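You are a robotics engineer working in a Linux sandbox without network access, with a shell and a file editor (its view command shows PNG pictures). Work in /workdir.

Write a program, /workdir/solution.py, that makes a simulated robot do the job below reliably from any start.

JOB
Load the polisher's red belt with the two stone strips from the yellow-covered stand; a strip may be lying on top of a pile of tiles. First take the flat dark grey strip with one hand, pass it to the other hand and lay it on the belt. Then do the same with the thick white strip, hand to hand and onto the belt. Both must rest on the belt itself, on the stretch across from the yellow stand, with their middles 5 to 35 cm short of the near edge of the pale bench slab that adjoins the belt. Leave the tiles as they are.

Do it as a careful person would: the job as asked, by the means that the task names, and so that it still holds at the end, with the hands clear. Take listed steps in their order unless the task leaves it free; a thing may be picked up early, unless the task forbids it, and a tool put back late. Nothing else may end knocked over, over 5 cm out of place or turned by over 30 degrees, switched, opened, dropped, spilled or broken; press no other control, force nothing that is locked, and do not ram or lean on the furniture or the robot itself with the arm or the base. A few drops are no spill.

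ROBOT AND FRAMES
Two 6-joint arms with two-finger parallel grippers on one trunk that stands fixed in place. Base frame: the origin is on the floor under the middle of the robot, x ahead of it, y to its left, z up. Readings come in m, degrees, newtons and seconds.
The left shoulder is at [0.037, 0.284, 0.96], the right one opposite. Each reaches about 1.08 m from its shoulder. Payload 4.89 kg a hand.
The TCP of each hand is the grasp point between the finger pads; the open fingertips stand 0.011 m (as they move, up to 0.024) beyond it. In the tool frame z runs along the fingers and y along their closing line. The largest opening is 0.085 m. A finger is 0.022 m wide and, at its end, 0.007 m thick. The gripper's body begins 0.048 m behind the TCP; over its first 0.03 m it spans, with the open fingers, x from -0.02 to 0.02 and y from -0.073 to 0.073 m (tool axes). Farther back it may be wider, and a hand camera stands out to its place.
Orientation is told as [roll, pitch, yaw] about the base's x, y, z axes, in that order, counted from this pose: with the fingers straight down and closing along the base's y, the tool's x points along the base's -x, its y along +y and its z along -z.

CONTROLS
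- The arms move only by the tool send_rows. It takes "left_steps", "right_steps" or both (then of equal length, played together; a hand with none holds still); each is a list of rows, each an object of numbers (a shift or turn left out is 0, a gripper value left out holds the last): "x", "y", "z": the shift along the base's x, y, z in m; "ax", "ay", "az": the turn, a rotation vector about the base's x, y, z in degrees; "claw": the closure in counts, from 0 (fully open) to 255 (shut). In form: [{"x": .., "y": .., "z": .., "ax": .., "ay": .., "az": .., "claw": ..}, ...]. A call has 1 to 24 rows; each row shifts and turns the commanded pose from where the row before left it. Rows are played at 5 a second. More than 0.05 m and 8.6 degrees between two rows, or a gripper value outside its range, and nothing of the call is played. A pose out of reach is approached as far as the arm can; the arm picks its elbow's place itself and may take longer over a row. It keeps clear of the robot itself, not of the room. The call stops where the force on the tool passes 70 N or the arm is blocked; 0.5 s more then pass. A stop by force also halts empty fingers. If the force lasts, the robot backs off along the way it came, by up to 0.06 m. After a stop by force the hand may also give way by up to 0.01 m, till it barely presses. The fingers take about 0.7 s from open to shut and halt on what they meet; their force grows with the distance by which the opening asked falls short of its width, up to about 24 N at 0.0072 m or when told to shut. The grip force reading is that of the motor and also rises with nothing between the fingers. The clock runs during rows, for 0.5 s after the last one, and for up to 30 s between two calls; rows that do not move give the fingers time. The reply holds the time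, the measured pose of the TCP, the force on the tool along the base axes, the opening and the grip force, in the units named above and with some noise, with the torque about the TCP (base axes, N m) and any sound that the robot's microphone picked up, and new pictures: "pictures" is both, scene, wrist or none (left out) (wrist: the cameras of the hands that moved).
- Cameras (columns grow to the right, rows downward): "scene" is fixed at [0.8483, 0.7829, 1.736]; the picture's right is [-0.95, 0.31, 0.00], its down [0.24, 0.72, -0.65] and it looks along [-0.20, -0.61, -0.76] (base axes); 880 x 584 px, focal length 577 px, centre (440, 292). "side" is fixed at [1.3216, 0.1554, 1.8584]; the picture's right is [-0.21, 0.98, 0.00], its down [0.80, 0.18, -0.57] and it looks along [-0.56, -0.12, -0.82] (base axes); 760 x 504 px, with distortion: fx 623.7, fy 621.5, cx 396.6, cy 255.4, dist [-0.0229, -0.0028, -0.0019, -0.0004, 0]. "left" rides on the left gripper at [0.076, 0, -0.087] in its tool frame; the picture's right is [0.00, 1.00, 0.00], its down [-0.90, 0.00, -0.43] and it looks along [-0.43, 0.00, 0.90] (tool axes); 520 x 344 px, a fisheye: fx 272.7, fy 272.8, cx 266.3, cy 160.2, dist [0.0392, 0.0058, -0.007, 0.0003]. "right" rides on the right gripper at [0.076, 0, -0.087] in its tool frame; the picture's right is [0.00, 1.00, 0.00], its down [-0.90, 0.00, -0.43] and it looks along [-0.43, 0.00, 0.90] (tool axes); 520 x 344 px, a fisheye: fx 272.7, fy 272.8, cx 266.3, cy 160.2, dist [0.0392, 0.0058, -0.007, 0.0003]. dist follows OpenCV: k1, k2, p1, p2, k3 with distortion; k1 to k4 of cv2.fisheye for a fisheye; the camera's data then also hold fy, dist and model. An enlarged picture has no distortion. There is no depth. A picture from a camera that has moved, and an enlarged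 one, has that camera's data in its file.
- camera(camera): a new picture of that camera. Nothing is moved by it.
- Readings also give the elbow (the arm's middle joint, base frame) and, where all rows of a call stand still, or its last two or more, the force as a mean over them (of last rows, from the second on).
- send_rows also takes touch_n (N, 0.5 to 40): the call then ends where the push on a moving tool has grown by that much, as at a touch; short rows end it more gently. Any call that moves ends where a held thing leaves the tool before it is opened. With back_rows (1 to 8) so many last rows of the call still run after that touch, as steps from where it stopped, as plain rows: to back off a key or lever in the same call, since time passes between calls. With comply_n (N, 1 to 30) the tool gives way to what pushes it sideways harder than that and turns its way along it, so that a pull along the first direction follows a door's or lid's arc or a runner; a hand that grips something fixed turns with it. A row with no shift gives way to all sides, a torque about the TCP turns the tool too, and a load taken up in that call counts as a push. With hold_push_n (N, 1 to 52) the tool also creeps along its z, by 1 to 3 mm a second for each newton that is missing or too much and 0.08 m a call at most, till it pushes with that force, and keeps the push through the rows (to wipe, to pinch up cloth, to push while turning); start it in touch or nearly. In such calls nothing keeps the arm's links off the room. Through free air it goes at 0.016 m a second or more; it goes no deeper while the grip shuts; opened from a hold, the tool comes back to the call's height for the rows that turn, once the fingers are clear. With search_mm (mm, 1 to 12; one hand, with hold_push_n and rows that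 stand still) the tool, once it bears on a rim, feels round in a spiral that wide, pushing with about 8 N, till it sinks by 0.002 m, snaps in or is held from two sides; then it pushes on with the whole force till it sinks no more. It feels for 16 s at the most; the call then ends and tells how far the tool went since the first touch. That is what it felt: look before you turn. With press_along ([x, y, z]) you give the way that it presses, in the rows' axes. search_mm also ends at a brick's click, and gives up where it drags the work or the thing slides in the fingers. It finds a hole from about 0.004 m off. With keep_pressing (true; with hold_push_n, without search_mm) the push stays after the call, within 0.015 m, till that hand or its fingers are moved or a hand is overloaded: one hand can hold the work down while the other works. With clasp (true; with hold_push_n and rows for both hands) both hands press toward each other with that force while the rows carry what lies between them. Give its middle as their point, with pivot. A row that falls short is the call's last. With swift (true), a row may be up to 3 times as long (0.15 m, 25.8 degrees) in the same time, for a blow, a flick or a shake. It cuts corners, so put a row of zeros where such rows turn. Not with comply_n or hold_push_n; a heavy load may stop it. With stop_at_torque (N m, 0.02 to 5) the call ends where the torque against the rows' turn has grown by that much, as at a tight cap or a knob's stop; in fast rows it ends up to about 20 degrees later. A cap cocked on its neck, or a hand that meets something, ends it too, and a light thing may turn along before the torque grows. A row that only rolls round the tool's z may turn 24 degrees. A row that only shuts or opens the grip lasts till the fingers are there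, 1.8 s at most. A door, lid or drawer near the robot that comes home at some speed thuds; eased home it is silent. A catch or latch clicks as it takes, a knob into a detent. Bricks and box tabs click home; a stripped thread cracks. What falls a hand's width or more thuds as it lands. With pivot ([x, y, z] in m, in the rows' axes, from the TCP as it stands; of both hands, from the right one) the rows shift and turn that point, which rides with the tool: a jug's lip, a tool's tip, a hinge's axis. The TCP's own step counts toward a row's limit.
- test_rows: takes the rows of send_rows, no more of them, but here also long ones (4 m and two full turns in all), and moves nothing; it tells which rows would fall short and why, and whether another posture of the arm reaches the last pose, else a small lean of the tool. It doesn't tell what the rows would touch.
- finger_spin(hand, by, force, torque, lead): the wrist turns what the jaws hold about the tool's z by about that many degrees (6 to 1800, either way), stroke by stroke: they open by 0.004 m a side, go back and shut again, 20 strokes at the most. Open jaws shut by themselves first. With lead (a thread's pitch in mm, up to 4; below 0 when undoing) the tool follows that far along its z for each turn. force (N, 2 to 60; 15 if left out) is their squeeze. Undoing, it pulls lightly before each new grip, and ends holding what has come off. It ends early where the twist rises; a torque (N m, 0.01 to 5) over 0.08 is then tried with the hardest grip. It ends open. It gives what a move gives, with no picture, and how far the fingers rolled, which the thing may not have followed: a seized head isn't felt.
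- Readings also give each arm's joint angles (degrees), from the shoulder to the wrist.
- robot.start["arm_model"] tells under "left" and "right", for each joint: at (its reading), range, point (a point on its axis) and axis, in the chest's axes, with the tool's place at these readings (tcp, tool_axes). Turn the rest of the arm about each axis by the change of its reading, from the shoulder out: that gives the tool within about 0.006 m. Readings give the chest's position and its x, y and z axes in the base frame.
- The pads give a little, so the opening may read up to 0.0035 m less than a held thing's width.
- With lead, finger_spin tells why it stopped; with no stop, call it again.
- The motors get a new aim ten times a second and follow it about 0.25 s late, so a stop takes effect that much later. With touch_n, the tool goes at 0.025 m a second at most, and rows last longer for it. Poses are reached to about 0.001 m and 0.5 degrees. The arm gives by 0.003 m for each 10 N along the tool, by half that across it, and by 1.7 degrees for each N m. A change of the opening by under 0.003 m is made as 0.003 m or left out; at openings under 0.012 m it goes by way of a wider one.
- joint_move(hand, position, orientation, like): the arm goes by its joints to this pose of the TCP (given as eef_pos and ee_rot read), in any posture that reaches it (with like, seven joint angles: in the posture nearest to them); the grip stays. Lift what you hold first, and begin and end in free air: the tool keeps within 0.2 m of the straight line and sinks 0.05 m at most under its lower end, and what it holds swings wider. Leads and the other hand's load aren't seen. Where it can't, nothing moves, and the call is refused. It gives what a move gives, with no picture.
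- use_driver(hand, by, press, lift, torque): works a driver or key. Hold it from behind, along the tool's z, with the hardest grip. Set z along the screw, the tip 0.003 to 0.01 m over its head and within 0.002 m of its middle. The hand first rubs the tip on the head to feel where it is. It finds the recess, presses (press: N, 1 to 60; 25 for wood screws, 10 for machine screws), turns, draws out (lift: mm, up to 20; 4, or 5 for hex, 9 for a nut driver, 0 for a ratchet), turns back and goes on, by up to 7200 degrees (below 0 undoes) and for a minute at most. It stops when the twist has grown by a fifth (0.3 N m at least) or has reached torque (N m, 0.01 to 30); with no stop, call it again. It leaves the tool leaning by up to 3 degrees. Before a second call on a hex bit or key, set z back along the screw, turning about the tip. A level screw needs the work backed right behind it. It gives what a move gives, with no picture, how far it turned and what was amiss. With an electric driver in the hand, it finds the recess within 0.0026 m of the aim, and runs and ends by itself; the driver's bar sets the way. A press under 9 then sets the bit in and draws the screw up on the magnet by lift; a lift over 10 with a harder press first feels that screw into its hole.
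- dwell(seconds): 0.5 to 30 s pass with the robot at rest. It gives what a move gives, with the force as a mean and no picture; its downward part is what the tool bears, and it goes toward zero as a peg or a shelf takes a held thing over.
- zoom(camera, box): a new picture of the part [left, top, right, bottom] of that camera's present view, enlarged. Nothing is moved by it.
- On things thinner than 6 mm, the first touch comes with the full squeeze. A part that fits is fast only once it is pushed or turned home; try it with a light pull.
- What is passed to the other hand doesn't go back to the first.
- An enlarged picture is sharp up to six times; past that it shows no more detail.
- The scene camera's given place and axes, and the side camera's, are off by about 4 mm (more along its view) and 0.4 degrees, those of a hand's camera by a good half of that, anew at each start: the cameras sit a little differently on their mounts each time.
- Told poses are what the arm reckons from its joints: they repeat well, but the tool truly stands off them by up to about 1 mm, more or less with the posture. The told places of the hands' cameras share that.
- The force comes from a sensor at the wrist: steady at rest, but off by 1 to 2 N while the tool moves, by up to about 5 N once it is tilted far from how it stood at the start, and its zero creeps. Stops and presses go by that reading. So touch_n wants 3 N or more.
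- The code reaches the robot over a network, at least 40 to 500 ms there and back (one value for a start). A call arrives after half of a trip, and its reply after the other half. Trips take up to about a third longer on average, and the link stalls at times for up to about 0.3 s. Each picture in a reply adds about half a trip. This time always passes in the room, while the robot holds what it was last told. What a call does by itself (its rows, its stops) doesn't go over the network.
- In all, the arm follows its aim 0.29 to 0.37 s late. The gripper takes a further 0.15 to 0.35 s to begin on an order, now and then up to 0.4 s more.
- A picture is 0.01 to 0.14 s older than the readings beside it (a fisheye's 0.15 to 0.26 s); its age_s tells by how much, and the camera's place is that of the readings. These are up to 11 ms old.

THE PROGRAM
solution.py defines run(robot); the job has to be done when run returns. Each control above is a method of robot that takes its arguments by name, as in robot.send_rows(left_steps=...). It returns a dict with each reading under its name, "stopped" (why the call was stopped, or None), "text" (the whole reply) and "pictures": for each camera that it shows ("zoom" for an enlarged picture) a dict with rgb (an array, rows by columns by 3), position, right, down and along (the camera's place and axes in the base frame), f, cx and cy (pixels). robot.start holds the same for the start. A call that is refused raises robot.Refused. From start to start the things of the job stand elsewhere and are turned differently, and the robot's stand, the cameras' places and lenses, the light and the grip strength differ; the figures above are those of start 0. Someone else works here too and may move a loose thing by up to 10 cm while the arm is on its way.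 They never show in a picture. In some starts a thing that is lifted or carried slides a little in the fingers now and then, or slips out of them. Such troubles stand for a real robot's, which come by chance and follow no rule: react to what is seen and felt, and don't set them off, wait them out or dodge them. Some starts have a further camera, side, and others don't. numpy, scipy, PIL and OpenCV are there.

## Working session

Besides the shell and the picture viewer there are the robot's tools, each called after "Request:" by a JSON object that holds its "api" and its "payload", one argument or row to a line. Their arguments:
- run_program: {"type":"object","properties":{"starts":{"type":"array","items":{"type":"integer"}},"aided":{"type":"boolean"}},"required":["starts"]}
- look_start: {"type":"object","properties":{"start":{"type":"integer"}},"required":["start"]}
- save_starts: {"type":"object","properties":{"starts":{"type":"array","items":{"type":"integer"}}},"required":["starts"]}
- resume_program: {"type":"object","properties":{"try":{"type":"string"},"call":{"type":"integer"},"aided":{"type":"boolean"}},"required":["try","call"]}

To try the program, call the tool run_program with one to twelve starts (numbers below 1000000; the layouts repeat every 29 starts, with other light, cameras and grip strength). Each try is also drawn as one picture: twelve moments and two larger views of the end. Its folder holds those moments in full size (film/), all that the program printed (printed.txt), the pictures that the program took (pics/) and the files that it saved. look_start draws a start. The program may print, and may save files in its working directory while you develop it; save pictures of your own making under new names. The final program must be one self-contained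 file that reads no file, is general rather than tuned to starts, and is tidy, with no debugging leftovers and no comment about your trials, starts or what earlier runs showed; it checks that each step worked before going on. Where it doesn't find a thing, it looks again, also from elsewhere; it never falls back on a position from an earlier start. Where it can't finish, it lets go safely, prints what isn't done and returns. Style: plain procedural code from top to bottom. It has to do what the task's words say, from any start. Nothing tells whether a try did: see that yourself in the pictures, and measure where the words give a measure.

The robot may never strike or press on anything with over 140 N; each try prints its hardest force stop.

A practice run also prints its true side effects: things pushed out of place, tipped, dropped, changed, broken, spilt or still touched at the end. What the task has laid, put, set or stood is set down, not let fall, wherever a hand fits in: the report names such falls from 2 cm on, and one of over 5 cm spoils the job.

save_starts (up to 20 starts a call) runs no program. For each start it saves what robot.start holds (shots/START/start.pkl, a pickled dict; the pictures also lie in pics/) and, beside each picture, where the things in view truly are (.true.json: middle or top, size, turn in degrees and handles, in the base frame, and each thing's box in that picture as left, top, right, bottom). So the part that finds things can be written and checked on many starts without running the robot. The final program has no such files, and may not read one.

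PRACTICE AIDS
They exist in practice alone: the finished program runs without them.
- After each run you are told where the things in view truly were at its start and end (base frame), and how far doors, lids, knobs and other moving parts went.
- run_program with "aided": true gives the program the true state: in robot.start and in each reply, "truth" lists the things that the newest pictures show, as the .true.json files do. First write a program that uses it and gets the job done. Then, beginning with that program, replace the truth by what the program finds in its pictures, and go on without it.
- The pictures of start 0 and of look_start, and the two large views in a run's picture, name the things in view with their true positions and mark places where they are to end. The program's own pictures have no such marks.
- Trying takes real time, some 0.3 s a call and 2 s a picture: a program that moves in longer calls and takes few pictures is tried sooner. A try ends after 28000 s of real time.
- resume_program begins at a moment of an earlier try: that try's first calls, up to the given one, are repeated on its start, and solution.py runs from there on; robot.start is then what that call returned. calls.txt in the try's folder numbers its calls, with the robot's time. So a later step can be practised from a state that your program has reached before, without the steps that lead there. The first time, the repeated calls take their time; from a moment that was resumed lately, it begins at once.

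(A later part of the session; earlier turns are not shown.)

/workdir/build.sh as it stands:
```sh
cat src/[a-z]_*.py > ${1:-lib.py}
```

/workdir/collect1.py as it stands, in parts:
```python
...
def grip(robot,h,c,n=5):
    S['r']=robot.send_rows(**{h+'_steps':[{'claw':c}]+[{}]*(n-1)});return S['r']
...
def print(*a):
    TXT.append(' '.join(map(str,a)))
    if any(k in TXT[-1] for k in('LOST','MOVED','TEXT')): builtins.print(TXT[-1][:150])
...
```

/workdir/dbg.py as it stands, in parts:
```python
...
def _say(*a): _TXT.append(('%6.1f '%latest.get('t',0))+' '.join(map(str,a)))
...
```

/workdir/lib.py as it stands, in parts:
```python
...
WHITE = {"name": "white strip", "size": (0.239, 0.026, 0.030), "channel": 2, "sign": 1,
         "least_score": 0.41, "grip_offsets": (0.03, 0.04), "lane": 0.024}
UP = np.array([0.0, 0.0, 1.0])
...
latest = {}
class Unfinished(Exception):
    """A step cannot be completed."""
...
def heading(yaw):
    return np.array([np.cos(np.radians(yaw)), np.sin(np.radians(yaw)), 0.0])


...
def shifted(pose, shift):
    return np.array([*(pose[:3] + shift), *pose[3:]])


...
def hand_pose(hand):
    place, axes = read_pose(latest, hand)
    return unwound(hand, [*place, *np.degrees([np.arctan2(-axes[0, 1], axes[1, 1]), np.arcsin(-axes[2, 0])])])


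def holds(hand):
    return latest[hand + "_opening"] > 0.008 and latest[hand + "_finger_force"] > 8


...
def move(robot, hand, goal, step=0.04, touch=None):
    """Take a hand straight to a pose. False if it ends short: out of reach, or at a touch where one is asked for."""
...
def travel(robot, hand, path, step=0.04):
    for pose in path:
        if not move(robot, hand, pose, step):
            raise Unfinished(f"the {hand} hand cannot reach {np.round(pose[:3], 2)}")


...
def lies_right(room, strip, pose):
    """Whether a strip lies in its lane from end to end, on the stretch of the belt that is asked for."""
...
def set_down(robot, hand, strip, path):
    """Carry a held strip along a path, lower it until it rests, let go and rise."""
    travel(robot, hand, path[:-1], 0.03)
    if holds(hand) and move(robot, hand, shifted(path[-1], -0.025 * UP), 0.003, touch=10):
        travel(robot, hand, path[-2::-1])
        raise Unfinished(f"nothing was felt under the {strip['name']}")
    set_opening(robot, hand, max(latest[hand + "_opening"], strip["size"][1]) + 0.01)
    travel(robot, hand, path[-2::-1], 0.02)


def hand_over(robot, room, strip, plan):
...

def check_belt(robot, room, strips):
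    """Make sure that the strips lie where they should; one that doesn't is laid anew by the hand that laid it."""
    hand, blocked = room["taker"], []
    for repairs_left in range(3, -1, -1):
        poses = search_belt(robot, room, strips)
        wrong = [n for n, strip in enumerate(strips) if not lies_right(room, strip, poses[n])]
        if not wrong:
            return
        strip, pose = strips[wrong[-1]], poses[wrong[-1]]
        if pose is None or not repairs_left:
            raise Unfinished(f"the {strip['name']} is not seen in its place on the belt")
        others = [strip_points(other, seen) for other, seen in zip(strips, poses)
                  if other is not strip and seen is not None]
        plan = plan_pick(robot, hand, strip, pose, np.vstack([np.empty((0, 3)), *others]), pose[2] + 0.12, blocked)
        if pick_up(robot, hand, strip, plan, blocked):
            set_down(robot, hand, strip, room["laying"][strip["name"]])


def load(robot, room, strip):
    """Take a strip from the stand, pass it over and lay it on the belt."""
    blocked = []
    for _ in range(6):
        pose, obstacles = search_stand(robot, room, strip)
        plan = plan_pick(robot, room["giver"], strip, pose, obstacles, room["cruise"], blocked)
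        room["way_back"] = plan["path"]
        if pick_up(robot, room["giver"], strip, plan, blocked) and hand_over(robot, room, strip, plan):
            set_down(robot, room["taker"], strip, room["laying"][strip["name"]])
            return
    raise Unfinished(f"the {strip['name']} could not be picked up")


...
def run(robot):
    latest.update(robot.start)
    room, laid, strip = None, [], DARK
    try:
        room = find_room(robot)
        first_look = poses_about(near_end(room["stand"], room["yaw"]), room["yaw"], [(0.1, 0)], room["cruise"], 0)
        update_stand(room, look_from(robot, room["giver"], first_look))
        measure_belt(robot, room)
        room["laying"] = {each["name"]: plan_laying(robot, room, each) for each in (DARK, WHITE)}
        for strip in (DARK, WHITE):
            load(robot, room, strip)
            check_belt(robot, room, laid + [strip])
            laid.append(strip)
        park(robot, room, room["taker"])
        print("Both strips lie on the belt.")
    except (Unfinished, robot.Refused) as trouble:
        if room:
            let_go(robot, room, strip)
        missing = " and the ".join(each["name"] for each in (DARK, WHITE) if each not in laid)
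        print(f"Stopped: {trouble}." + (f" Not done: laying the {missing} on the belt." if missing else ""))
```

```bash
cd /workdir; python - <<'E'
import pickle
F=dict(zip((1,2,5,6,7,8,9,10,20,21,22,23),('white_slip','white_slip','white_slip_hi','taker_slip_dark','taker_slip_white','misplace_white','misplace_dark','bad_hold_dark','bad_hold_white','fail_giver','fail_both','fail_taker')))
M={tuple(pickle.load(open(f'shots/{s}/start.pkl','rb'))['left_eef_pos']):f for s,f in F.items()}
M={tuple(map(float,k)):v for k,v in M.items()}
assert len(M)==12
open('faults.py','w').write('''
# ---- FAULT INJECTION, PRACTICE ONLY
_FAULTS=%r
_F=[None]
def _fire(name):
    if _F[0]==name:
        _F[0]=None;_say('FAULT',name);return True
def _drop(robot,hand):
    set_opening(robot,hand,latest[hand+'_opening']+0.006);set_opening(robot,hand,0)
_gl=grip_lying
def grip_lying(robot,hand,strip,grip,blocked):
    if _fire('bad_hold_'+strip['name'].split()[0]): grip=shifted(grip,0.035*heading(grip[3]))
    _gl(robot,hand,strip,grip,blocked)
    if strip is WHITE and holds(hand):
        for n,h in(('white_slip',0.035),('white_slip_hi',0.06)):
            if _fire(n): move(robot,hand,shifted(hand_pose(hand),h*UP));_drop(robot,hand)
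_sd=set_down
def set_down(robot,hand,strip,path):
    n=strip['name'].split()[0]
    if hand=='right' and _fire('taker_slip_'+n):
        travel(robot,hand,path[:-1],0.03);_drop(robot,hand)
    if hand=='right' and _fire('misplace_'+n):
        path=[p+([0.02,0.012,0,10,0] if n=='dark' else [-0.15,0,0,4,0]) for p in path]
    _sd(robot,hand,strip,path)
_so=set_opening
def set_opening(robot,hand,opening):
    _so(robot,hand,opening)
    if hand=='right' and holds('left') and not holds('right') and _fire('fail_giver'): raise Unfinished('fault')
    if holds('left') and holds('right') and _fire('fail_both'): raise Unfinished('fault')
    if holds('right') and not holds('left') and _fire('fail_taker'): raise Unfinished('fault')
_run2=run
def run(robot):
    k=min(_FAULTS,key=lambda k:np.linalg.norm(np.array(k)-robot.start['left_eef_pos']))
    _F[0]=_FAULTS[k];print('practice fault:',_F[0]);_run2(robot)
'''%M)
E
sh build.sh; cat lib.py dbg.py faults.py > solution.py; python -c "import solution"
```

```text
(no output)
```

Request:
{"api": "run_program", "payload": {
  "starts": [1,2,5,6,7,8,9,10,20,21,22,23],
  "aided": true
}}

```text
start 1: the program ran to its end; ended at 286 s after 161 calls; force stops 0; side effects: none; picture: runs/012_start1/film.png
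truly, at the start (base frame, m): broken stone strip middle [0.684, 0.414, 0.806], turned -99.0 degrees; start of the belt top [0.8, -0.406, 0.83], turned -90.0 degrees; stone strip middle [0.869, 0.415, 0.984], turned 0.0 degrees
truly, at the end (base frame, m): broken stone strip middle [0.821, -0.439, 0.836], turned 0.0 degrees; start of the belt top [0.8, -0.406, 0.83], turned -90.0 degrees; stone strip middle [0.823, -0.39, 0.845], turned 180.0 degrees
truly, parts that move: far guide roller turns from 0 (shut) to 360 (open) degrees: 0 at the start, 0 to 0 on the way, 0 at the end; near guide roller turns from 0 (shut) to 360 (open) degrees: 0 at the start, 0 to 0 on the way, 0 at the end
practice fault: white_slip
Both strips lie on the belt.

start 2: the program ran to its end; ended at 290 s after 160 calls; force stops 0; side effects: none; picture: runs/012_start2/film.png
truly, at the start (base frame, m): broken stone strip middle [0.727, 0.395, 0.806], turned 65.0 degrees; start of the belt top [0.85, -0.406, 0.83], turned -90.0 degrees; stone strip middle [0.919, 0.415, 0.984], turned 0.0 degrees
truly, at the end (base frame, m): broken stone strip middle [0.881, -0.443, 0.836], turned 180.0 degrees; start of the belt top [0.85, -0.406, 0.83], turned -90.0 degrees; stone strip middle [0.875, -0.393, 0.845], turned 179.0 degrees
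truly, parts that move: far guide roller turns from 0 (shut) to 360 (open) degrees: 0 at the start, 0 to 0 on the way, 0 at the end; near guide roller turns from 0 (shut) to 360 (open) degrees: 0 at the start, 0 to 0 on the way, 0 at the end
practice fault: white_slip
Both strips lie on the belt.

start 5: the program ran to its end; ended at 273 s after 161 calls; force stops 0; side effects: none; picture: runs/012_start5/film.png
truly, at the start (base frame, m): broken stone strip middle [0.671, 0.383, 0.806], turned -92.0 degrees; start of the belt top [0.8, -0.406, 0.83], turned -90.0 degrees; stone strip middle [0.869, 0.415, 0.984], turned 0.0 degrees
truly, at the end (base frame, m): broken stone strip middle [0.823, -0.44, 0.836], turned 0.0 degrees; start of the belt top [0.8, -0.406, 0.83], turned -90.0 degrees; stone strip middle [0.827, -0.391, 0.845], turned 180.0 degrees
truly, parts that move: far guide roller turns from 0 (shut) to 360 (open) degrees: 0 at the start, 0 to 0 on the way, 0 at the end; near guide roller turns from 0 (shut) to 360 (open) degrees: 0 at the start, 0 to 0 on the way, 0 at the end
practice fault: white_slip_hi
Both strips lie on the belt.

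start 6: the program ran to its end; ended at 265 s after 132 calls; force stops 0; side effects: none; picture: runs/012_start6/film.png
truly, at the start (base frame, m): broken stone strip middle [0.688, 0.448, 0.806], turned 87.0 degrees; start of the belt top [0.8, -0.406, 0.83], turned -90.0 degrees; stone strip middle [0.869, 0.415, 0.984], turned 0.0 degrees
truly, at the end (base frame, m): broken stone strip middle [0.821, -0.443, 0.836], turned -179.0 degrees; start of the belt top [0.8, -0.406, 0.83], turned -90.0 degrees; stone strip middle [0.83, -0.393, 0.845], turned 180.0 degrees
truly, parts that move: far guide roller turns from 0 (shut) to 360 (open) degrees: 0 at the start, 0 to 0 on the way, 0 at the end; near guide roller turns from 0 (shut) to 360 (open) degrees: 0 at the start, 0 to 0 on the way, 0 at the end
practice fault: taker_slip_dark
Both strips lie on the belt.

start 7: the program ran to its end; ended at 307 s after 158 calls; force stops 0; side effects: stone strip was let fall 4 cm into its place; picture: runs/012_start7/film.png
truly, at the start (base frame, m): broken stone strip middle [0.68, 0.344, 0.806], turned -83.0 degrees; start of the belt top [0.8, -0.456, 0.83], turned -90.0 degrees; stone strip middle [0.869, 0.365, 0.984], turned 0.0 degrees; raw tile middle [0.868, 0.372, 0.964], turned -85.0 degrees; raw tile middle [0.877, 0.37, 0.954], turned -87.0 degrees; raw tile middle [0.873, 0.372, 0.944], turned -88.0 degrees
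truly, at the end (base frame, m): broken stone strip middle [0.829, -0.488, 0.836], turned 0.0 degrees; start of the belt top [0.8, -0.456, 0.83], turned -90.0 degrees; stone strip middle [0.828, -0.44, 0.845], turned -179.0 degrees
truly, parts that move: far guide roller turns from 0 (shut) to 360 (open) degrees: 0 at the start, 0 to 0 on the way, 0 at the end; near guide roller turns from 0 (shut) to 360 (open) degrees: 0 at the start, 0 to 0 on the way, 0 at the end
practice fault: taker_slip_white
Both strips lie on the belt.

start 8: the program ran to its end; ended at 281 s after 159 calls; force stops 0; side effects: none; picture: runs/012_start8/film.png
truly, at the start (base frame, m): broken stone strip middle [0.686, 0.373, 0.806], turned -108.0 degrees; start of the belt top [0.8, -0.456, 0.83], turned -90.0 degrees; stone strip middle [0.869, 0.365, 0.984], turned 0.0 degrees
truly, at the end (base frame, m): broken stone strip middle [0.824, -0.492, 0.836], turned 0.0 degrees; start of the belt top [0.8, -0.456, 0.83], turned -90.0 degrees; stone strip middle [0.817, -0.442, 0.845], turned 180.0 degrees
truly, parts that move: far guide roller turns from 0 (shut) to 360 (open) degrees: 0 at the start, 0 to 0 on the way, 0 at the end; near guide roller turns from 0 (shut) to 360 (open) degrees: 0 at the start, 0 to 0 on the way, 0 at the end; tail drum turns from 0 (shut) to 360 (open) degrees: 0 at the start, 0 to 0 on the way, 0 at the end
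practice fault: misplace_white
Both strips lie on the belt.

start 9: the program ran to its end; ended at 341 s after 159 calls; force stops 0; side effects: none; picture: runs/012_start9/film.png
truly, at the start (base frame, m): broken stone strip middle [0.755, 0.356, 0.806], turned -84.0 degrees; start of the belt top [0.85, -0.456, 0.83], turned -90.0 degrees; stone strip middle [0.919, 0.365, 0.984], turned 0.0 degrees
truly, at the end (base frame, m): broken stone strip middle [0.874, -0.49, 0.836], turned 0.0 degrees; start of the belt top [0.85, -0.456, 0.83], turned -90.0 degrees; stone strip middle [0.877, -0.44, 0.845], turned -180.0 degrees
truly, parts that move: far guide roller turns from 0 (shut) to 360 (open) degrees: 0 at the start, 0 to 0 on the way, 0 at the end; near guide roller turns from 0 (shut) to 360 (open) degrees: 0 at the start, 0 to 0 on the way, 0 at the end
practice fault: misplace_dark
Both strips lie on the belt.

start 10: the program ran to its end; ended at 269 s after 130 calls; force stops 0; side effects: none; picture: runs/012_start10/film.png
truly, at the start (base frame, m): broken stone strip middle [0.712, 0.431, 0.806], turned 91.0 degrees; start of the belt top [0.85, -0.406, 0.83], turned -90.0 degrees; stone strip middle [0.919, 0.415, 0.984], turned 0.0 degrees
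truly, at the end (base frame, m): broken stone strip middle [0.878, -0.442, 0.836], turned 180.0 degrees; start of the belt top [0.85, -0.406, 0.83], turned -90.0 degrees; stone strip middle [0.877, -0.392, 0.845], turned 180.0 degrees
truly, parts that move: far guide roller turns from 0 (shut) to 360 (open) degrees: 0 at the start, 0 to 0 on the way, 0 at the end; near guide roller turns from 0 (shut) to 360 (open) degrees: 0 at the start, 0 to 0 on the way, 0 at the end
practice fault: bad_hold_dark
Both strips lie on the belt.

start 20: the program ran to its end; ended at 347 s after 174 calls; force stops 0; side effects: none; picture: runs/012_start20/film.png
truly, at the start (base frame, m): broken stone strip middle [0.721, 0.421, 0.806], turned -76.0 degrees; start of the belt top [0.85, -0.406, 0.83], turned -90.0 degrees; stone strip middle [0.919, 0.415, 0.984], turned 0.0 degrees
truly, at the end (base frame, m): broken stone strip middle [0.876, -0.443, 0.836], turned -180.0 degrees; start of the belt top [0.85, -0.406, 0.83], turned -90.0 degrees; stone strip middle [0.876, -0.393, 0.845], turned 179.0 degrees
truly, parts that move: far guide roller turns from 0 (shut) to 360 (open) degrees: 0 at the start, 0 to 0 on the way, 0 at the end; near guide roller turns from 0 (shut) to 360 (open) degrees: 0 at the start, 0 to 0 on the way, 0 at the end
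practice fault: bad_hold_white
Both strips lie on the belt.

start 21: the program ran to its end; ended at 98 s after 53 calls; force stops 0; side effects: none; picture: runs/012_start21/film.png
truly, at the start (base frame, m): broken stone strip middle [0.676, 0.395, 0.806], turned 101.0 degrees; start of the belt top [0.8, -0.406, 0.83], turned -90.0 degrees; stone strip middle [0.869, 0.415, 0.984], turned 0.0 degrees; raw tile middle [0.868, 0.421, 0.964], turned -85.0 degrees
truly, at the end (base frame, m): broken stone strip middle [0.676, 0.394, 0.806], turned 101.0 degrees; start of the belt top [0.8, -0.406, 0.83], turned -90.0 degrees; stone strip middle [0.869, 0.415, 0.984], turned 0.0 degrees; raw tile middle [0.868, 0.421, 0.964], turned -85.0 degrees; raw tile middle [0.877, 0.42, 0.954], turned -87.0 degrees; raw tile middle [0.873, 0.422, 0.944], turned -88.0 degrees; raw tile middle [0.871, 0.423, 0.934], turned -87.0 degrees; raw tile middle [0.868, 0.423, 0.924], turned -88.0 degrees; raw tile middle [0.877, 0.421, 0.914], turned -88.0 degrees; raw tile middle [0.874, 0.419, 0.904], turned -88.0 degrees; raw tile middle [0.869, 0.419, 0.894], turned -89.0 degrees; raw tile middle [0.868, 0.418, 0.884], turned -87.0 degrees; raw tile middle [0.877, 0.419, 0.874], turned -86.0 degrees; raw tile middle [0.873, 0.42, 0.864], turned -85.0 degrees; raw tile middle [0.871, 0.42, 0.854], turned -86.0 degrees; raw tile middle [0.867, 0.419, 0.845], turned -86.0 degrees
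practice fault: fail_giver
Stopped: fault. Not done: laying the dark grey strip and the white strip on the belt.

start 22: the program ran to its end; ended at 187 s after 90 calls; force stops 0; side effects: none; picture: runs/012_start22/film.png
truly, at the start (base frame, m): broken stone strip middle [0.681, 0.391, 0.806], turned 102.0 degrees; start of the belt top [0.8, -0.406, 0.83], turned -90.0 degrees; stone strip middle [0.869, 0.415, 0.984], turned 0.0 degrees
truly, at the end (base frame, m): broken stone strip middle [0.823, -0.44, 0.836], turned -180.0 degrees; start of the belt top [0.8, -0.406, 0.83], turned -90.0 degrees; stone strip middle [0.869, 0.415, 0.984], turned 0.0 degrees
truly, parts that move: far guide roller turns from 0 (shut) to 360 (open) degrees: 0 at the start, 0 to 0 on the way, 0 at the end; near guide roller turns from 0 (shut) to 360 (open) degrees: 0 at the start, 0 to 0 on the way, 0 at the end
practice fault: fail_both
Stopped: fault. Not done: laying the dark grey strip and the white strip on the belt.

start 23: the program ran to its end; ended at 139 s after 63 calls; force stops 0; side effects: none; picture: runs/012_start23/film.png
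truly, at the start (base frame, m): broken stone strip middle [0.693, 0.42, 0.806], turned -83.0 degrees; start of the belt top [0.8, -0.406, 0.83], turned -90.0 degrees; stone strip middle [0.869, 0.415, 0.984], turned 0.0 degrees; raw tile middle [0.868, 0.422, 0.964], turned -85.0 degrees
truly, at the end (base frame, m): broken stone strip middle [0.824, -0.44, 0.836], turned 0.0 degrees; start of the belt top [0.8, -0.406, 0.83], turned -90.0 degrees; stone strip middle [0.869, 0.415, 0.984], turned 0.0 degrees
truly, parts that move: far guide roller turns from 0 (shut) to 360 (open) degrees: 0 at the start, 0 to 0 on the way, 0 at the end; near guide roller turns from 0 (shut) to 360 (open) degrees: 0 at the start, 0 to 0 on the way, 0 at the end
practice fault: fail_taker
Stopped: fault. Not done: laying the dark grey strip and the white strip on the belt.
```

```bash
cd /workdir; for s in 10 20 22 7; do echo == $s; grep -v "update_stand\|plan_laying\|set_opening" runs/012_start$s/log.txt | cut -c1-150 | sed -n '2,40p' | grep -A14 FAULT; done
```

```text
== 10
  67.5 FAULT bad_hold_dark
  69.3   STOP send_rows stopped in row 24 (left hand): touch [('left', [0.7146, 0.4158, 0.8238], [0.1, -1.0, 0.2])]
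  78.6 grip_lying planned [ 0.715  0.416  0.824 90.5   18.   ] (0.0s)
  85.2 pick_up True (0.1s)
 100.4 held_pose dark  [  0.52    0.024   1.089 -90.      0.   ] err 6.0 -0.0 0.0 yaw 0.0 tilt 0 score 0.54 (0.1s)
 120.5 hand_over True (0.2s)
 126.8   STOP send_rows stopped in row 19 (right hand): touch [('right', [0.8417, -0.442, 0.8563], [0.6, 0.6, 0.4])]
 149.2 find_strip dark  [ 0.878 -0.444  0.836 -0.5    0.   ] err -0.0 -2.1 0.0 yaw -0.5 tilt 0 score 0.79 (0.2s)
 149.2 lies_right True (0.0s)
 167.5 find_strip white [ 0.916  0.411  0.982 -0.5    0.   ] err -2.8 -4.5 -2.0 yaw -0.5 tilt 0 score 0.50 (3.1s)
 167.5 plan_pick off 0.030 lean 18 grip [ 0.886  0.411  0.993 -0.5   18.   ] shift [0. 0.] clear 0.025 (0.4s)
 182.3 still_there white [ 0.918  0.413  0.982 -0.5    0.   ] err -0.8 -2.5 -2.0 yaw -0.5 tilt 0 score 0.67 (0.0s)
 189.8   STOP send_rows stopped in row 6 (left hand): touch [('left', [0.8882, 0.4127, 0.9919], [0.2, -0.2, 1.3])]
 195.5 grip_lying planned [ 0.888  0.413  0.993 -0.5   18.   ] (0.0s)
 200.2 pick_up True (0.1s)
== 20
 175.4 FAULT bad_hold_white
 182.8   STOP send_rows stopped in row 6 (left hand): touch [('left', [0.9239, 0.4132, 0.9923], [-1.1, -0.5, 1.9])]
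 188.7 grip_lying planned [ 0.924  0.413  0.992  0.    18.   ] (0.0s)
 193.4 pick_up True (0.1s)
 206.5 held_pose white [  0.52    0.032   1.1   -90.     -2.5  ] err 3.7 1.0 7.2 yaw 0.0 tilt 2 score 0.51 (0.1s)
 220.2   STOP send_rows stopped in row 4 (left hand): touch [('left', [0.8875, 0.4122, 1.0012], [-1.1, -0.9, 0.2])]
 230.3 hand_over False (0.2s)
 248.4 find_strip white [0.88  0.41  0.981 0.    0.   ] err -1.9 -2.4 -3.0 yaw 0.0 tilt 0 score 0.55 (3.1s)
 248.4 plan_pick off 0.030 lean 18 grip [ 0.85   0.41   0.992  0.    18.   ] shift [0. 0.] clear 0.025 (0.4s)
 264.4 still_there white [ 0.884  0.411  0.981 -0.5    0.   ] err 2.1 -1.3 -3.0 yaw -0.5 tilt 0 score 0.68 (0.0s)
 271.9   STOP send_rows stopped in row 6 (left hand): touch [('left', [0.854, 0.4111, 0.9923], [-0.3, -1.1, 1.8])]
 277.6 grip_lying planned [ 0.854  0.411  0.992 -0.5   18.   ] (0.0s)
 282.6 pick_up True (0.1s)
 293.2 held_pose white [  0.52   0.     1.1  -90.     0.  ] err 2.0 -1.0 0.0 yaw -1.0 tilt 0 score 0.62 (0.1s)
 313.3 hand_over True (0.2s)
== 22
 162.3 FAULT fail_both
 176.6   STOP send_rows stopped in row 17 (right hand): touch [('right', [0.794, -0.4399, 0.8561], [-1.4, 1.3, 2.0])]
== 7
 273.7 FAULT taker_slip_white
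 303.8 find_strip dark  [ 0.833 -0.489  0.832  0.     0.   ] err 4.3 -0.9 -4.0 yaw 0.0 tilt 0 score 0.76 (0.2s)
 303.8 find_strip white [ 0.827 -0.44   0.841  1.     0.   ] err -1.1 0.5 -4.0 yaw 0.0 tilt 0 score 0.83 (0.2s)
 303.8 lies_right True (0.0s)
 303.8 lies_right True (0.0s)
```

```bash
cd /workdir; python - <<'E'
def sub(f,a,b):
    s=open(f).read(); assert s.count(a)==1,(f,a,s.count(a)); open(f,'w').write(s.replace(a,b))
f='src/f_job.py'
sub(f,'''    """Carry a held strip along a path, lower it until it rests, let go and rise."""
    travel(robot, hand, path[:-1], 0.03)
    if holds(hand) and move(''','''    """Carry a strip along a path, lower it until it rests, let go and rise. False if it slipped out on the way."""
    travel(robot, hand, path[:-1], 0.03)
    arrived = holds(hand)
    if arrived and move(''')
sub(f,'''    travel(robot, hand, path[-2::-1], 0.02)
''','''    travel(robot, hand, path[-2::-1], 0.02)
    return arrived
''')
sub(f,'''def check_belt(robot, room, strips):
    """Make sure that the strips lie where they should; one that doesn't is laid anew by the hand that laid it."""
    hand, blocked = room["taker"], []
''','''def lay_on_belt(robot, room, strip):
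    """Lay the strip that the second hand holds in its lane, and note whether it slipped out instead."""
    laid = set_down(robot, room["taker"], strip, room["laying"][strip["name"]])
    room["slipped"] = None if laid else strip


def check_belt(robot, room, strips):
    """Make sure that the strips lie where they should; one that doesn't, or that slipped out, is laid anew."""
    hand, blocked = room["taker"], []
''')
sub(f,'''        wrong = [n for n, strip in enumerate(strips) if not lies_right(room, strip, poses[n])]
        if not wrong:
            return
        strip, pose = strips[wrong[-1]], poses[wrong[-1]]
''','''        wrong = [(strip, pose) for strip, pose in zip(strips, poses)
                 if strip is room["slipped"] or not lies_right(room, strip, pose)]
        if not wrong:
            return
        strip, pose = wrong[-1]
''')
sub(f,'''            set_down(robot, hand, strip, room["laying"][strip["name"]])
''','''            lay_on_belt(robot, room, strip)
''')
sub(f,'''            set_down(robot, room["taker"], strip, room["laying"][strip["name"]])
            return
''','''            lay_on_belt(robot, room, strip)
            return
''')
sub(f,'''            set_down(robot, room["taker"], strip, room["laying"][strip["name"]])
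        elif''','''            lay_on_belt(robot, room, strip)
        elif''')
sub(f,'''        print(f"Stopped: {trouble}." + (f" Not done: laying the {missing} on the belt." if missing else ""))''',
'''        undone = f"laying the {missing} on the belt" if missing else "drawing the hand back"
        print(f"Stopped: {trouble}. Not done, or not checked: {undone}.")''')
sub('faults.py','''    _sd(robot,hand,strip,path)''','''    return _sd(robot,hand,strip,path)''')
E
sed -i "s/'white_slip_hi', /'taker_slip_white', /" faults.py; grep -o "'[a-z_]*'" faults.py | head -12 | tr '\n' ' '
sh build.sh; cat lib.py dbg.py faults.py > solution.py; python -c "import solution"
```

```text
'white_slip' 'white_slip' 'taker_slip_white' 'taker_slip_dark' 'taker_slip_white' 'misplace_white' 'misplace_dark' 'bad_hold_dark' 'bad_hold_white' 'fail_giver' 'fail_both' 'fail_taker' 
```

Request:
{"api": "run_program", "payload": {
  "starts": [5,6,7],
  "aided": true
}}

```text
start 5: the program ran to its end; ended at 301 s after 182 calls; force stops 0; side effects: none; picture: runs/013_start5/film.png
truly, at the start (base frame, m): broken stone strip middle [0.671, 0.383, 0.806], turned -92.0 degrees; start of the belt top [0.8, -0.406, 0.83], turned -90.0 degrees; stone strip middle [0.869, 0.415, 0.984], turned 0.0 degrees
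truly, at the end (base frame, m): broken stone strip middle [0.826, -0.441, 0.836], turned 0.0 degrees; start of the belt top [0.8, -0.406, 0.83], turned -90.0 degrees; stone strip middle [0.83, -0.391, 0.845], turned -180.0 degrees
truly, parts that move: far guide roller turns from 0 (shut) to 360 (open) degrees: 0 at the start, 0 to 0 on the way, 0 at the end; near guide roller turns from 0 (shut) to 360 (open) degrees: 0 at the start, 0 to 0 on the way, 0 at the end; tail drum turns from 0 (shut) to 360 (open) degrees: 0 at the start, 0 to 0 on the way, 0 at the end
practice fault: taker_slip_white
Both strips lie on the belt.

start 6: the program ran to its end; ended at 321 s after 161 calls; force stops 0; side effects: none; picture: runs/013_start6/film.png
truly, at the start (base frame, m): broken stone strip middle [0.688, 0.448, 0.806], turned 87.0 degrees; start of the belt top [0.8, -0.406, 0.83], turned -90.0 degrees; stone strip middle [0.869, 0.415, 0.984], turned 0.0 degrees
truly, at the end (base frame, m): broken stone strip middle [0.823, -0.442, 0.836], turned 180.0 degrees; start of the belt top [0.8, -0.406, 0.83], turned -90.0 degrees; stone strip middle [0.829, -0.393, 0.845], turned 180.0 degrees
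truly, parts that move: far guide roller turns from 0 (shut) to 360 (open) degrees: 0 at the start, 0 to 0 on the way, 0 at the end; near guide roller turns from 0 (shut) to 360 (open) degrees: 0 at the start, 0 to 0 on the way, 0 at the end
practice fault: taker_slip_dark
Both strips lie on the belt.

start 7: the program ran to its end; ended at 368 s after 188 calls; force stops 0; side effects: none; picture: runs/013_start7/film.png
truly, at the start (base frame, m): broken stone strip middle [0.68, 0.344, 0.806], turned -83.0 degrees; start of the belt top [0.8, -0.456, 0.83], turned -90.0 degrees; stone strip middle [0.869, 0.365, 0.984], turned 0.0 degrees; raw tile middle [0.868, 0.372, 0.964], turned -85.0 degrees; raw tile middle [0.877, 0.37, 0.954], turned -87.0 degrees; raw tile middle [0.873, 0.372, 0.944], turned -88.0 degrees
truly, at the end (base frame, m): broken stone strip middle [0.826, -0.489, 0.836], turned 0.0 degrees; start of the belt top [0.8, -0.456, 0.83], turned -90.0 degrees; stone strip middle [0.823, -0.439, 0.845], turned 0.0 degrees
truly, parts that move: far guide roller turns from 0 (shut) to 360 (open) degrees: 0 at the start, 0 to 0 on the way, 0 at the end; near guide roller turns from 0 (shut) to 360 (open) degrees: 0 at the start, 0 to 0 on the way, 0 at the end
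practice fault: taker_slip_white
Both strips lie on the belt.
```

```bash
cd /workdir; sh build.sh solution.py; python -c "import solution"; python -m pyflakes solution.py 2>&1 | head; awk 'length>120{print FNR": "length}' solution.py; wc -l solution.py; grep -nE "truth|open\(|pickle|DEBUG|FAULT|start [0-9]|print\(" solution.py; python - <<'E'
import ast,re
s=open('/workdir/solution.py').read();t=ast.parse(s)
names=[n.name for n in t.body if isinstance(n,(ast.FunctionDef,ast.ClassDef))]+[x.id for n in t.body if isinstance(n,ast.Assign) for x in n.targets]
print('unused:',[n for n in names if len(re.findall(r'\b'+n+r'\b',s))<2])
E
md5sum solution.py; sed -n '/^def set_down/,$p' solution.py
```

```text
python3.13: No module named pyflakes
805 solution.py
782:        print(f"The {strip['name']} could not be put down: {trouble}.")
799:        print("Both strips lie on the belt.")
805:        print(f"Stopped: {trouble}. Not done, or not checked: {undone}.")
unused: []
a5d4eb78f2a43ac39132cf8c92a71b57  solution.py
def set_down(robot, hand, strip, path):
    """Carry a strip along a path, lower it until it rests, let go and rise. False if it slipped out on the way."""
    travel(robot, hand, path[:-1], 0.03)
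    arrived = holds(hand)
    if arrived and move(robot, hand, shifted(path[-1], -0.025 * UP), 0.003, touch=10):
        travel(robot, hand, path[-2::-1])
        raise Unfinished(f"nothing was felt under the {strip['name']}")
    set_opening(robot, hand, max(latest[hand + "_opening"], strip["size"][1]) + 0.01)
    travel(robot, hand, path[-2::-1], 0.02)
    return arrived


def hand_over(robot, room, strip, plan):
    """Pass a strip to the other hand. False if it has slipped out, or sat so badly that it was put back."""
    giver, taker, side = room["giver"], room["taker"], SIDE[room["giver"]]
    opening = strip["size"][1] + 0.025
    expected = np.array([PASS_AHEAD, 0, room["cruise"] - 0.04, -90 * side, 0])
    watch = np.array([*(expected[:3] + [-0.11, -0.11 * side, 0.09]), 45 * side, 40])
    travel(robot, taker, [watch])
    set_opening(robot, taker, FULL_OPENING)
    before = look(robot, taker)
    travel(robot, giver, [grip_pose(strip, expected, plan["offset"], plan["lean"])], 0.03)
    for extra_depth in (0, 0.006, 0.012):
        pose = held_pose(before, look(robot, taker), strip, expected)
        if not holds(giver):
            return False
        if pose is None or pose[4] < -25 or (pose - hand_pose(giver))[:3] @ heading(pose[3]) < 0.018:
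            break
        grip = grip_pose(strip, reversed_pose(pose), TAKER_OFFSET, LEAN, TAKER_DEPTH + extra_depth)
        travel(robot, taker, [backed_off(grip, 0.07)])
        set_opening(robot, taker, opening)
        if move(robot, taker, grip, 0.005, touch=5):
            set_opening(robot, taker, 0)
        if holds(taker) and abs(latest[taker + "_opening"] - latest[giver + "_opening"]) < 0.004:
            set_opening(robot, giver, opening)
            travel(robot, giver, [backed_off(hand_pose(giver), 0.08)], 0.02)
            park(robot, room, giver)
            return holds(taker)
        set_opening(robot, taker, opening)
        travel(robot, taker, [backed_off(grip, 0.07), watch])
        set_opening(robot, taker, FULL_OPENING)
    set_down(robot, giver, strip, plan["path"])
    return False


def search_belt(robot, room, strips):
    """The poses of strips on the belt; None for one that isn't seen there."""
    hand, along, toward = room["taker"], heading(room["yaw"]), room["toward"]
    area = np.float32([(room["edge"] + a * along + b * toward)[:2]
                       for a, b in ((-0.55, -0.043), (0.05, -0.043), (0.05, 0.043), (-0.55, 0.043))])
    height = room["edge"][2] + 0.22
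    move(robot, hand, poses_about(room["edge"], room["yaw"], [(-0.33, 0)], height, 15)[0])
    set_opening(robot, hand, FULL_OPENING)
    for back in (0.33, 0.48, 0.2):
        offsets = [(-back, -0.06), (-back, 0.06)]
        views = look_from(robot, hand, poses_about(room["edge"], room["yaw"], offsets, height, 15))
        poses = [find_strip(views, strip, area, [room["edge"][2]]) for strip in strips]
        if all(pose is not None for pose in poses):
            break
    return poses


def lay_on_belt(robot, room, strip):
    """Lay the strip that the second hand holds in its lane, and note whether it slipped out instead."""
    laid = set_down(robot, room["taker"], strip, room["laying"][strip["name"]])
    room["slipped"] = None if laid else strip


def check_belt(robot, room, strips):
    """Make sure that the strips lie where they should; one that doesn't, or that slipped out, is laid anew."""
    hand, blocked = room["taker"], []
    for repairs_left in range(3, -1, -1):
        poses = search_belt(robot, room, strips)
        wrong = [(strip, pose) for strip, pose in zip(strips, poses)
                 if strip is room["slipped"] or not lies_right(room, strip, pose)]
        if not wrong:
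            return
        strip, pose = wrong[-1]
        if pose is None or not repairs_left:
            raise Unfinished(f"the {strip['name']} is not seen in its place on the belt")
        others = [strip_points(other, seen) for other, seen in zip(strips, poses)
                  if other is not strip and seen is not None]
        plan = plan_pick(robot, hand, strip, pose, np.vstack([np.empty((0, 3)), *others]), pose[2] + 0.12, blocked)
        if pick_up(robot, hand, strip, plan, blocked):
            lay_on_belt(robot, room, strip)


def load(robot, room, strip):
    """Take a strip from the stand, pass it over and lay it on the belt."""
    blocked = []
    for _ in range(6):
        pose, obstacles = search_stand(robot, room, strip)
        plan = plan_pick(robot, room["giver"], strip, pose, obstacles, room["cruise"], blocked)
        room["way_back"] = plan["path"]
        if pick_up(robot, room["giver"], strip, plan, blocked) and hand_over(robot, room, strip, plan):
            lay_on_belt(robot, room, strip)
            return
    raise Unfinished(f"the {strip['name']} could not be picked up")


def let_go(robot, room, strip):
    """Put down whatever is still held: on the belt, or back where it came from."""
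    try:
        if holds(room["giver"]) and holds(room["taker"]):
            set_opening(robot, room["giver"], FULL_OPENING)
            move(robot, room["giver"], shifted(hand_pose(room["giver"]), 0.08 * UP))
        if holds(room["taker"]):
            park(robot, room, room["giver"])
            lay_on_belt(robot, room, strip)
        elif holds(room["giver"]):
            set_down(robot, room["giver"], strip, room["way_back"])
    except (Unfinished, robot.Refused) as trouble:
        print(f"The {strip['name']} could not be put down: {trouble}.")


def run(robot):
    latest.update(robot.start)
    room, laid, strip = None, [], DARK
    try:
        room = find_room(robot)
        first_look = poses_about(near_end(room["stand"], room["yaw"]), room["yaw"], [(0.1, 0)], room["cruise"], 0)
        update_stand(room, look_from(robot, room["giver"], first_look))
        measure_belt(robot, room)
        room["laying"] = {each["name"]: plan_laying(robot, room, each) for each in (DARK, WHITE)}
        for strip in (DARK, WHITE):
            load(robot, room, strip)
            check_belt(robot, room, laid + [strip])
            laid.append(strip)
        park(robot, room, room["taker"])
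        print("Both strips lie on the belt.")
    except (Unfinished, robot.Refused) as trouble:
        if room:
            let_go(robot, room, strip)
        missing = " and the ".join(each["name"] for each in (DARK, WHITE) if each not in laid)
        undone = f"laying the {missing} on the belt" if missing else "drawing the hand back"
        print(f"Stopped: {trouble}. Not done, or not checked: {undone}.")
```

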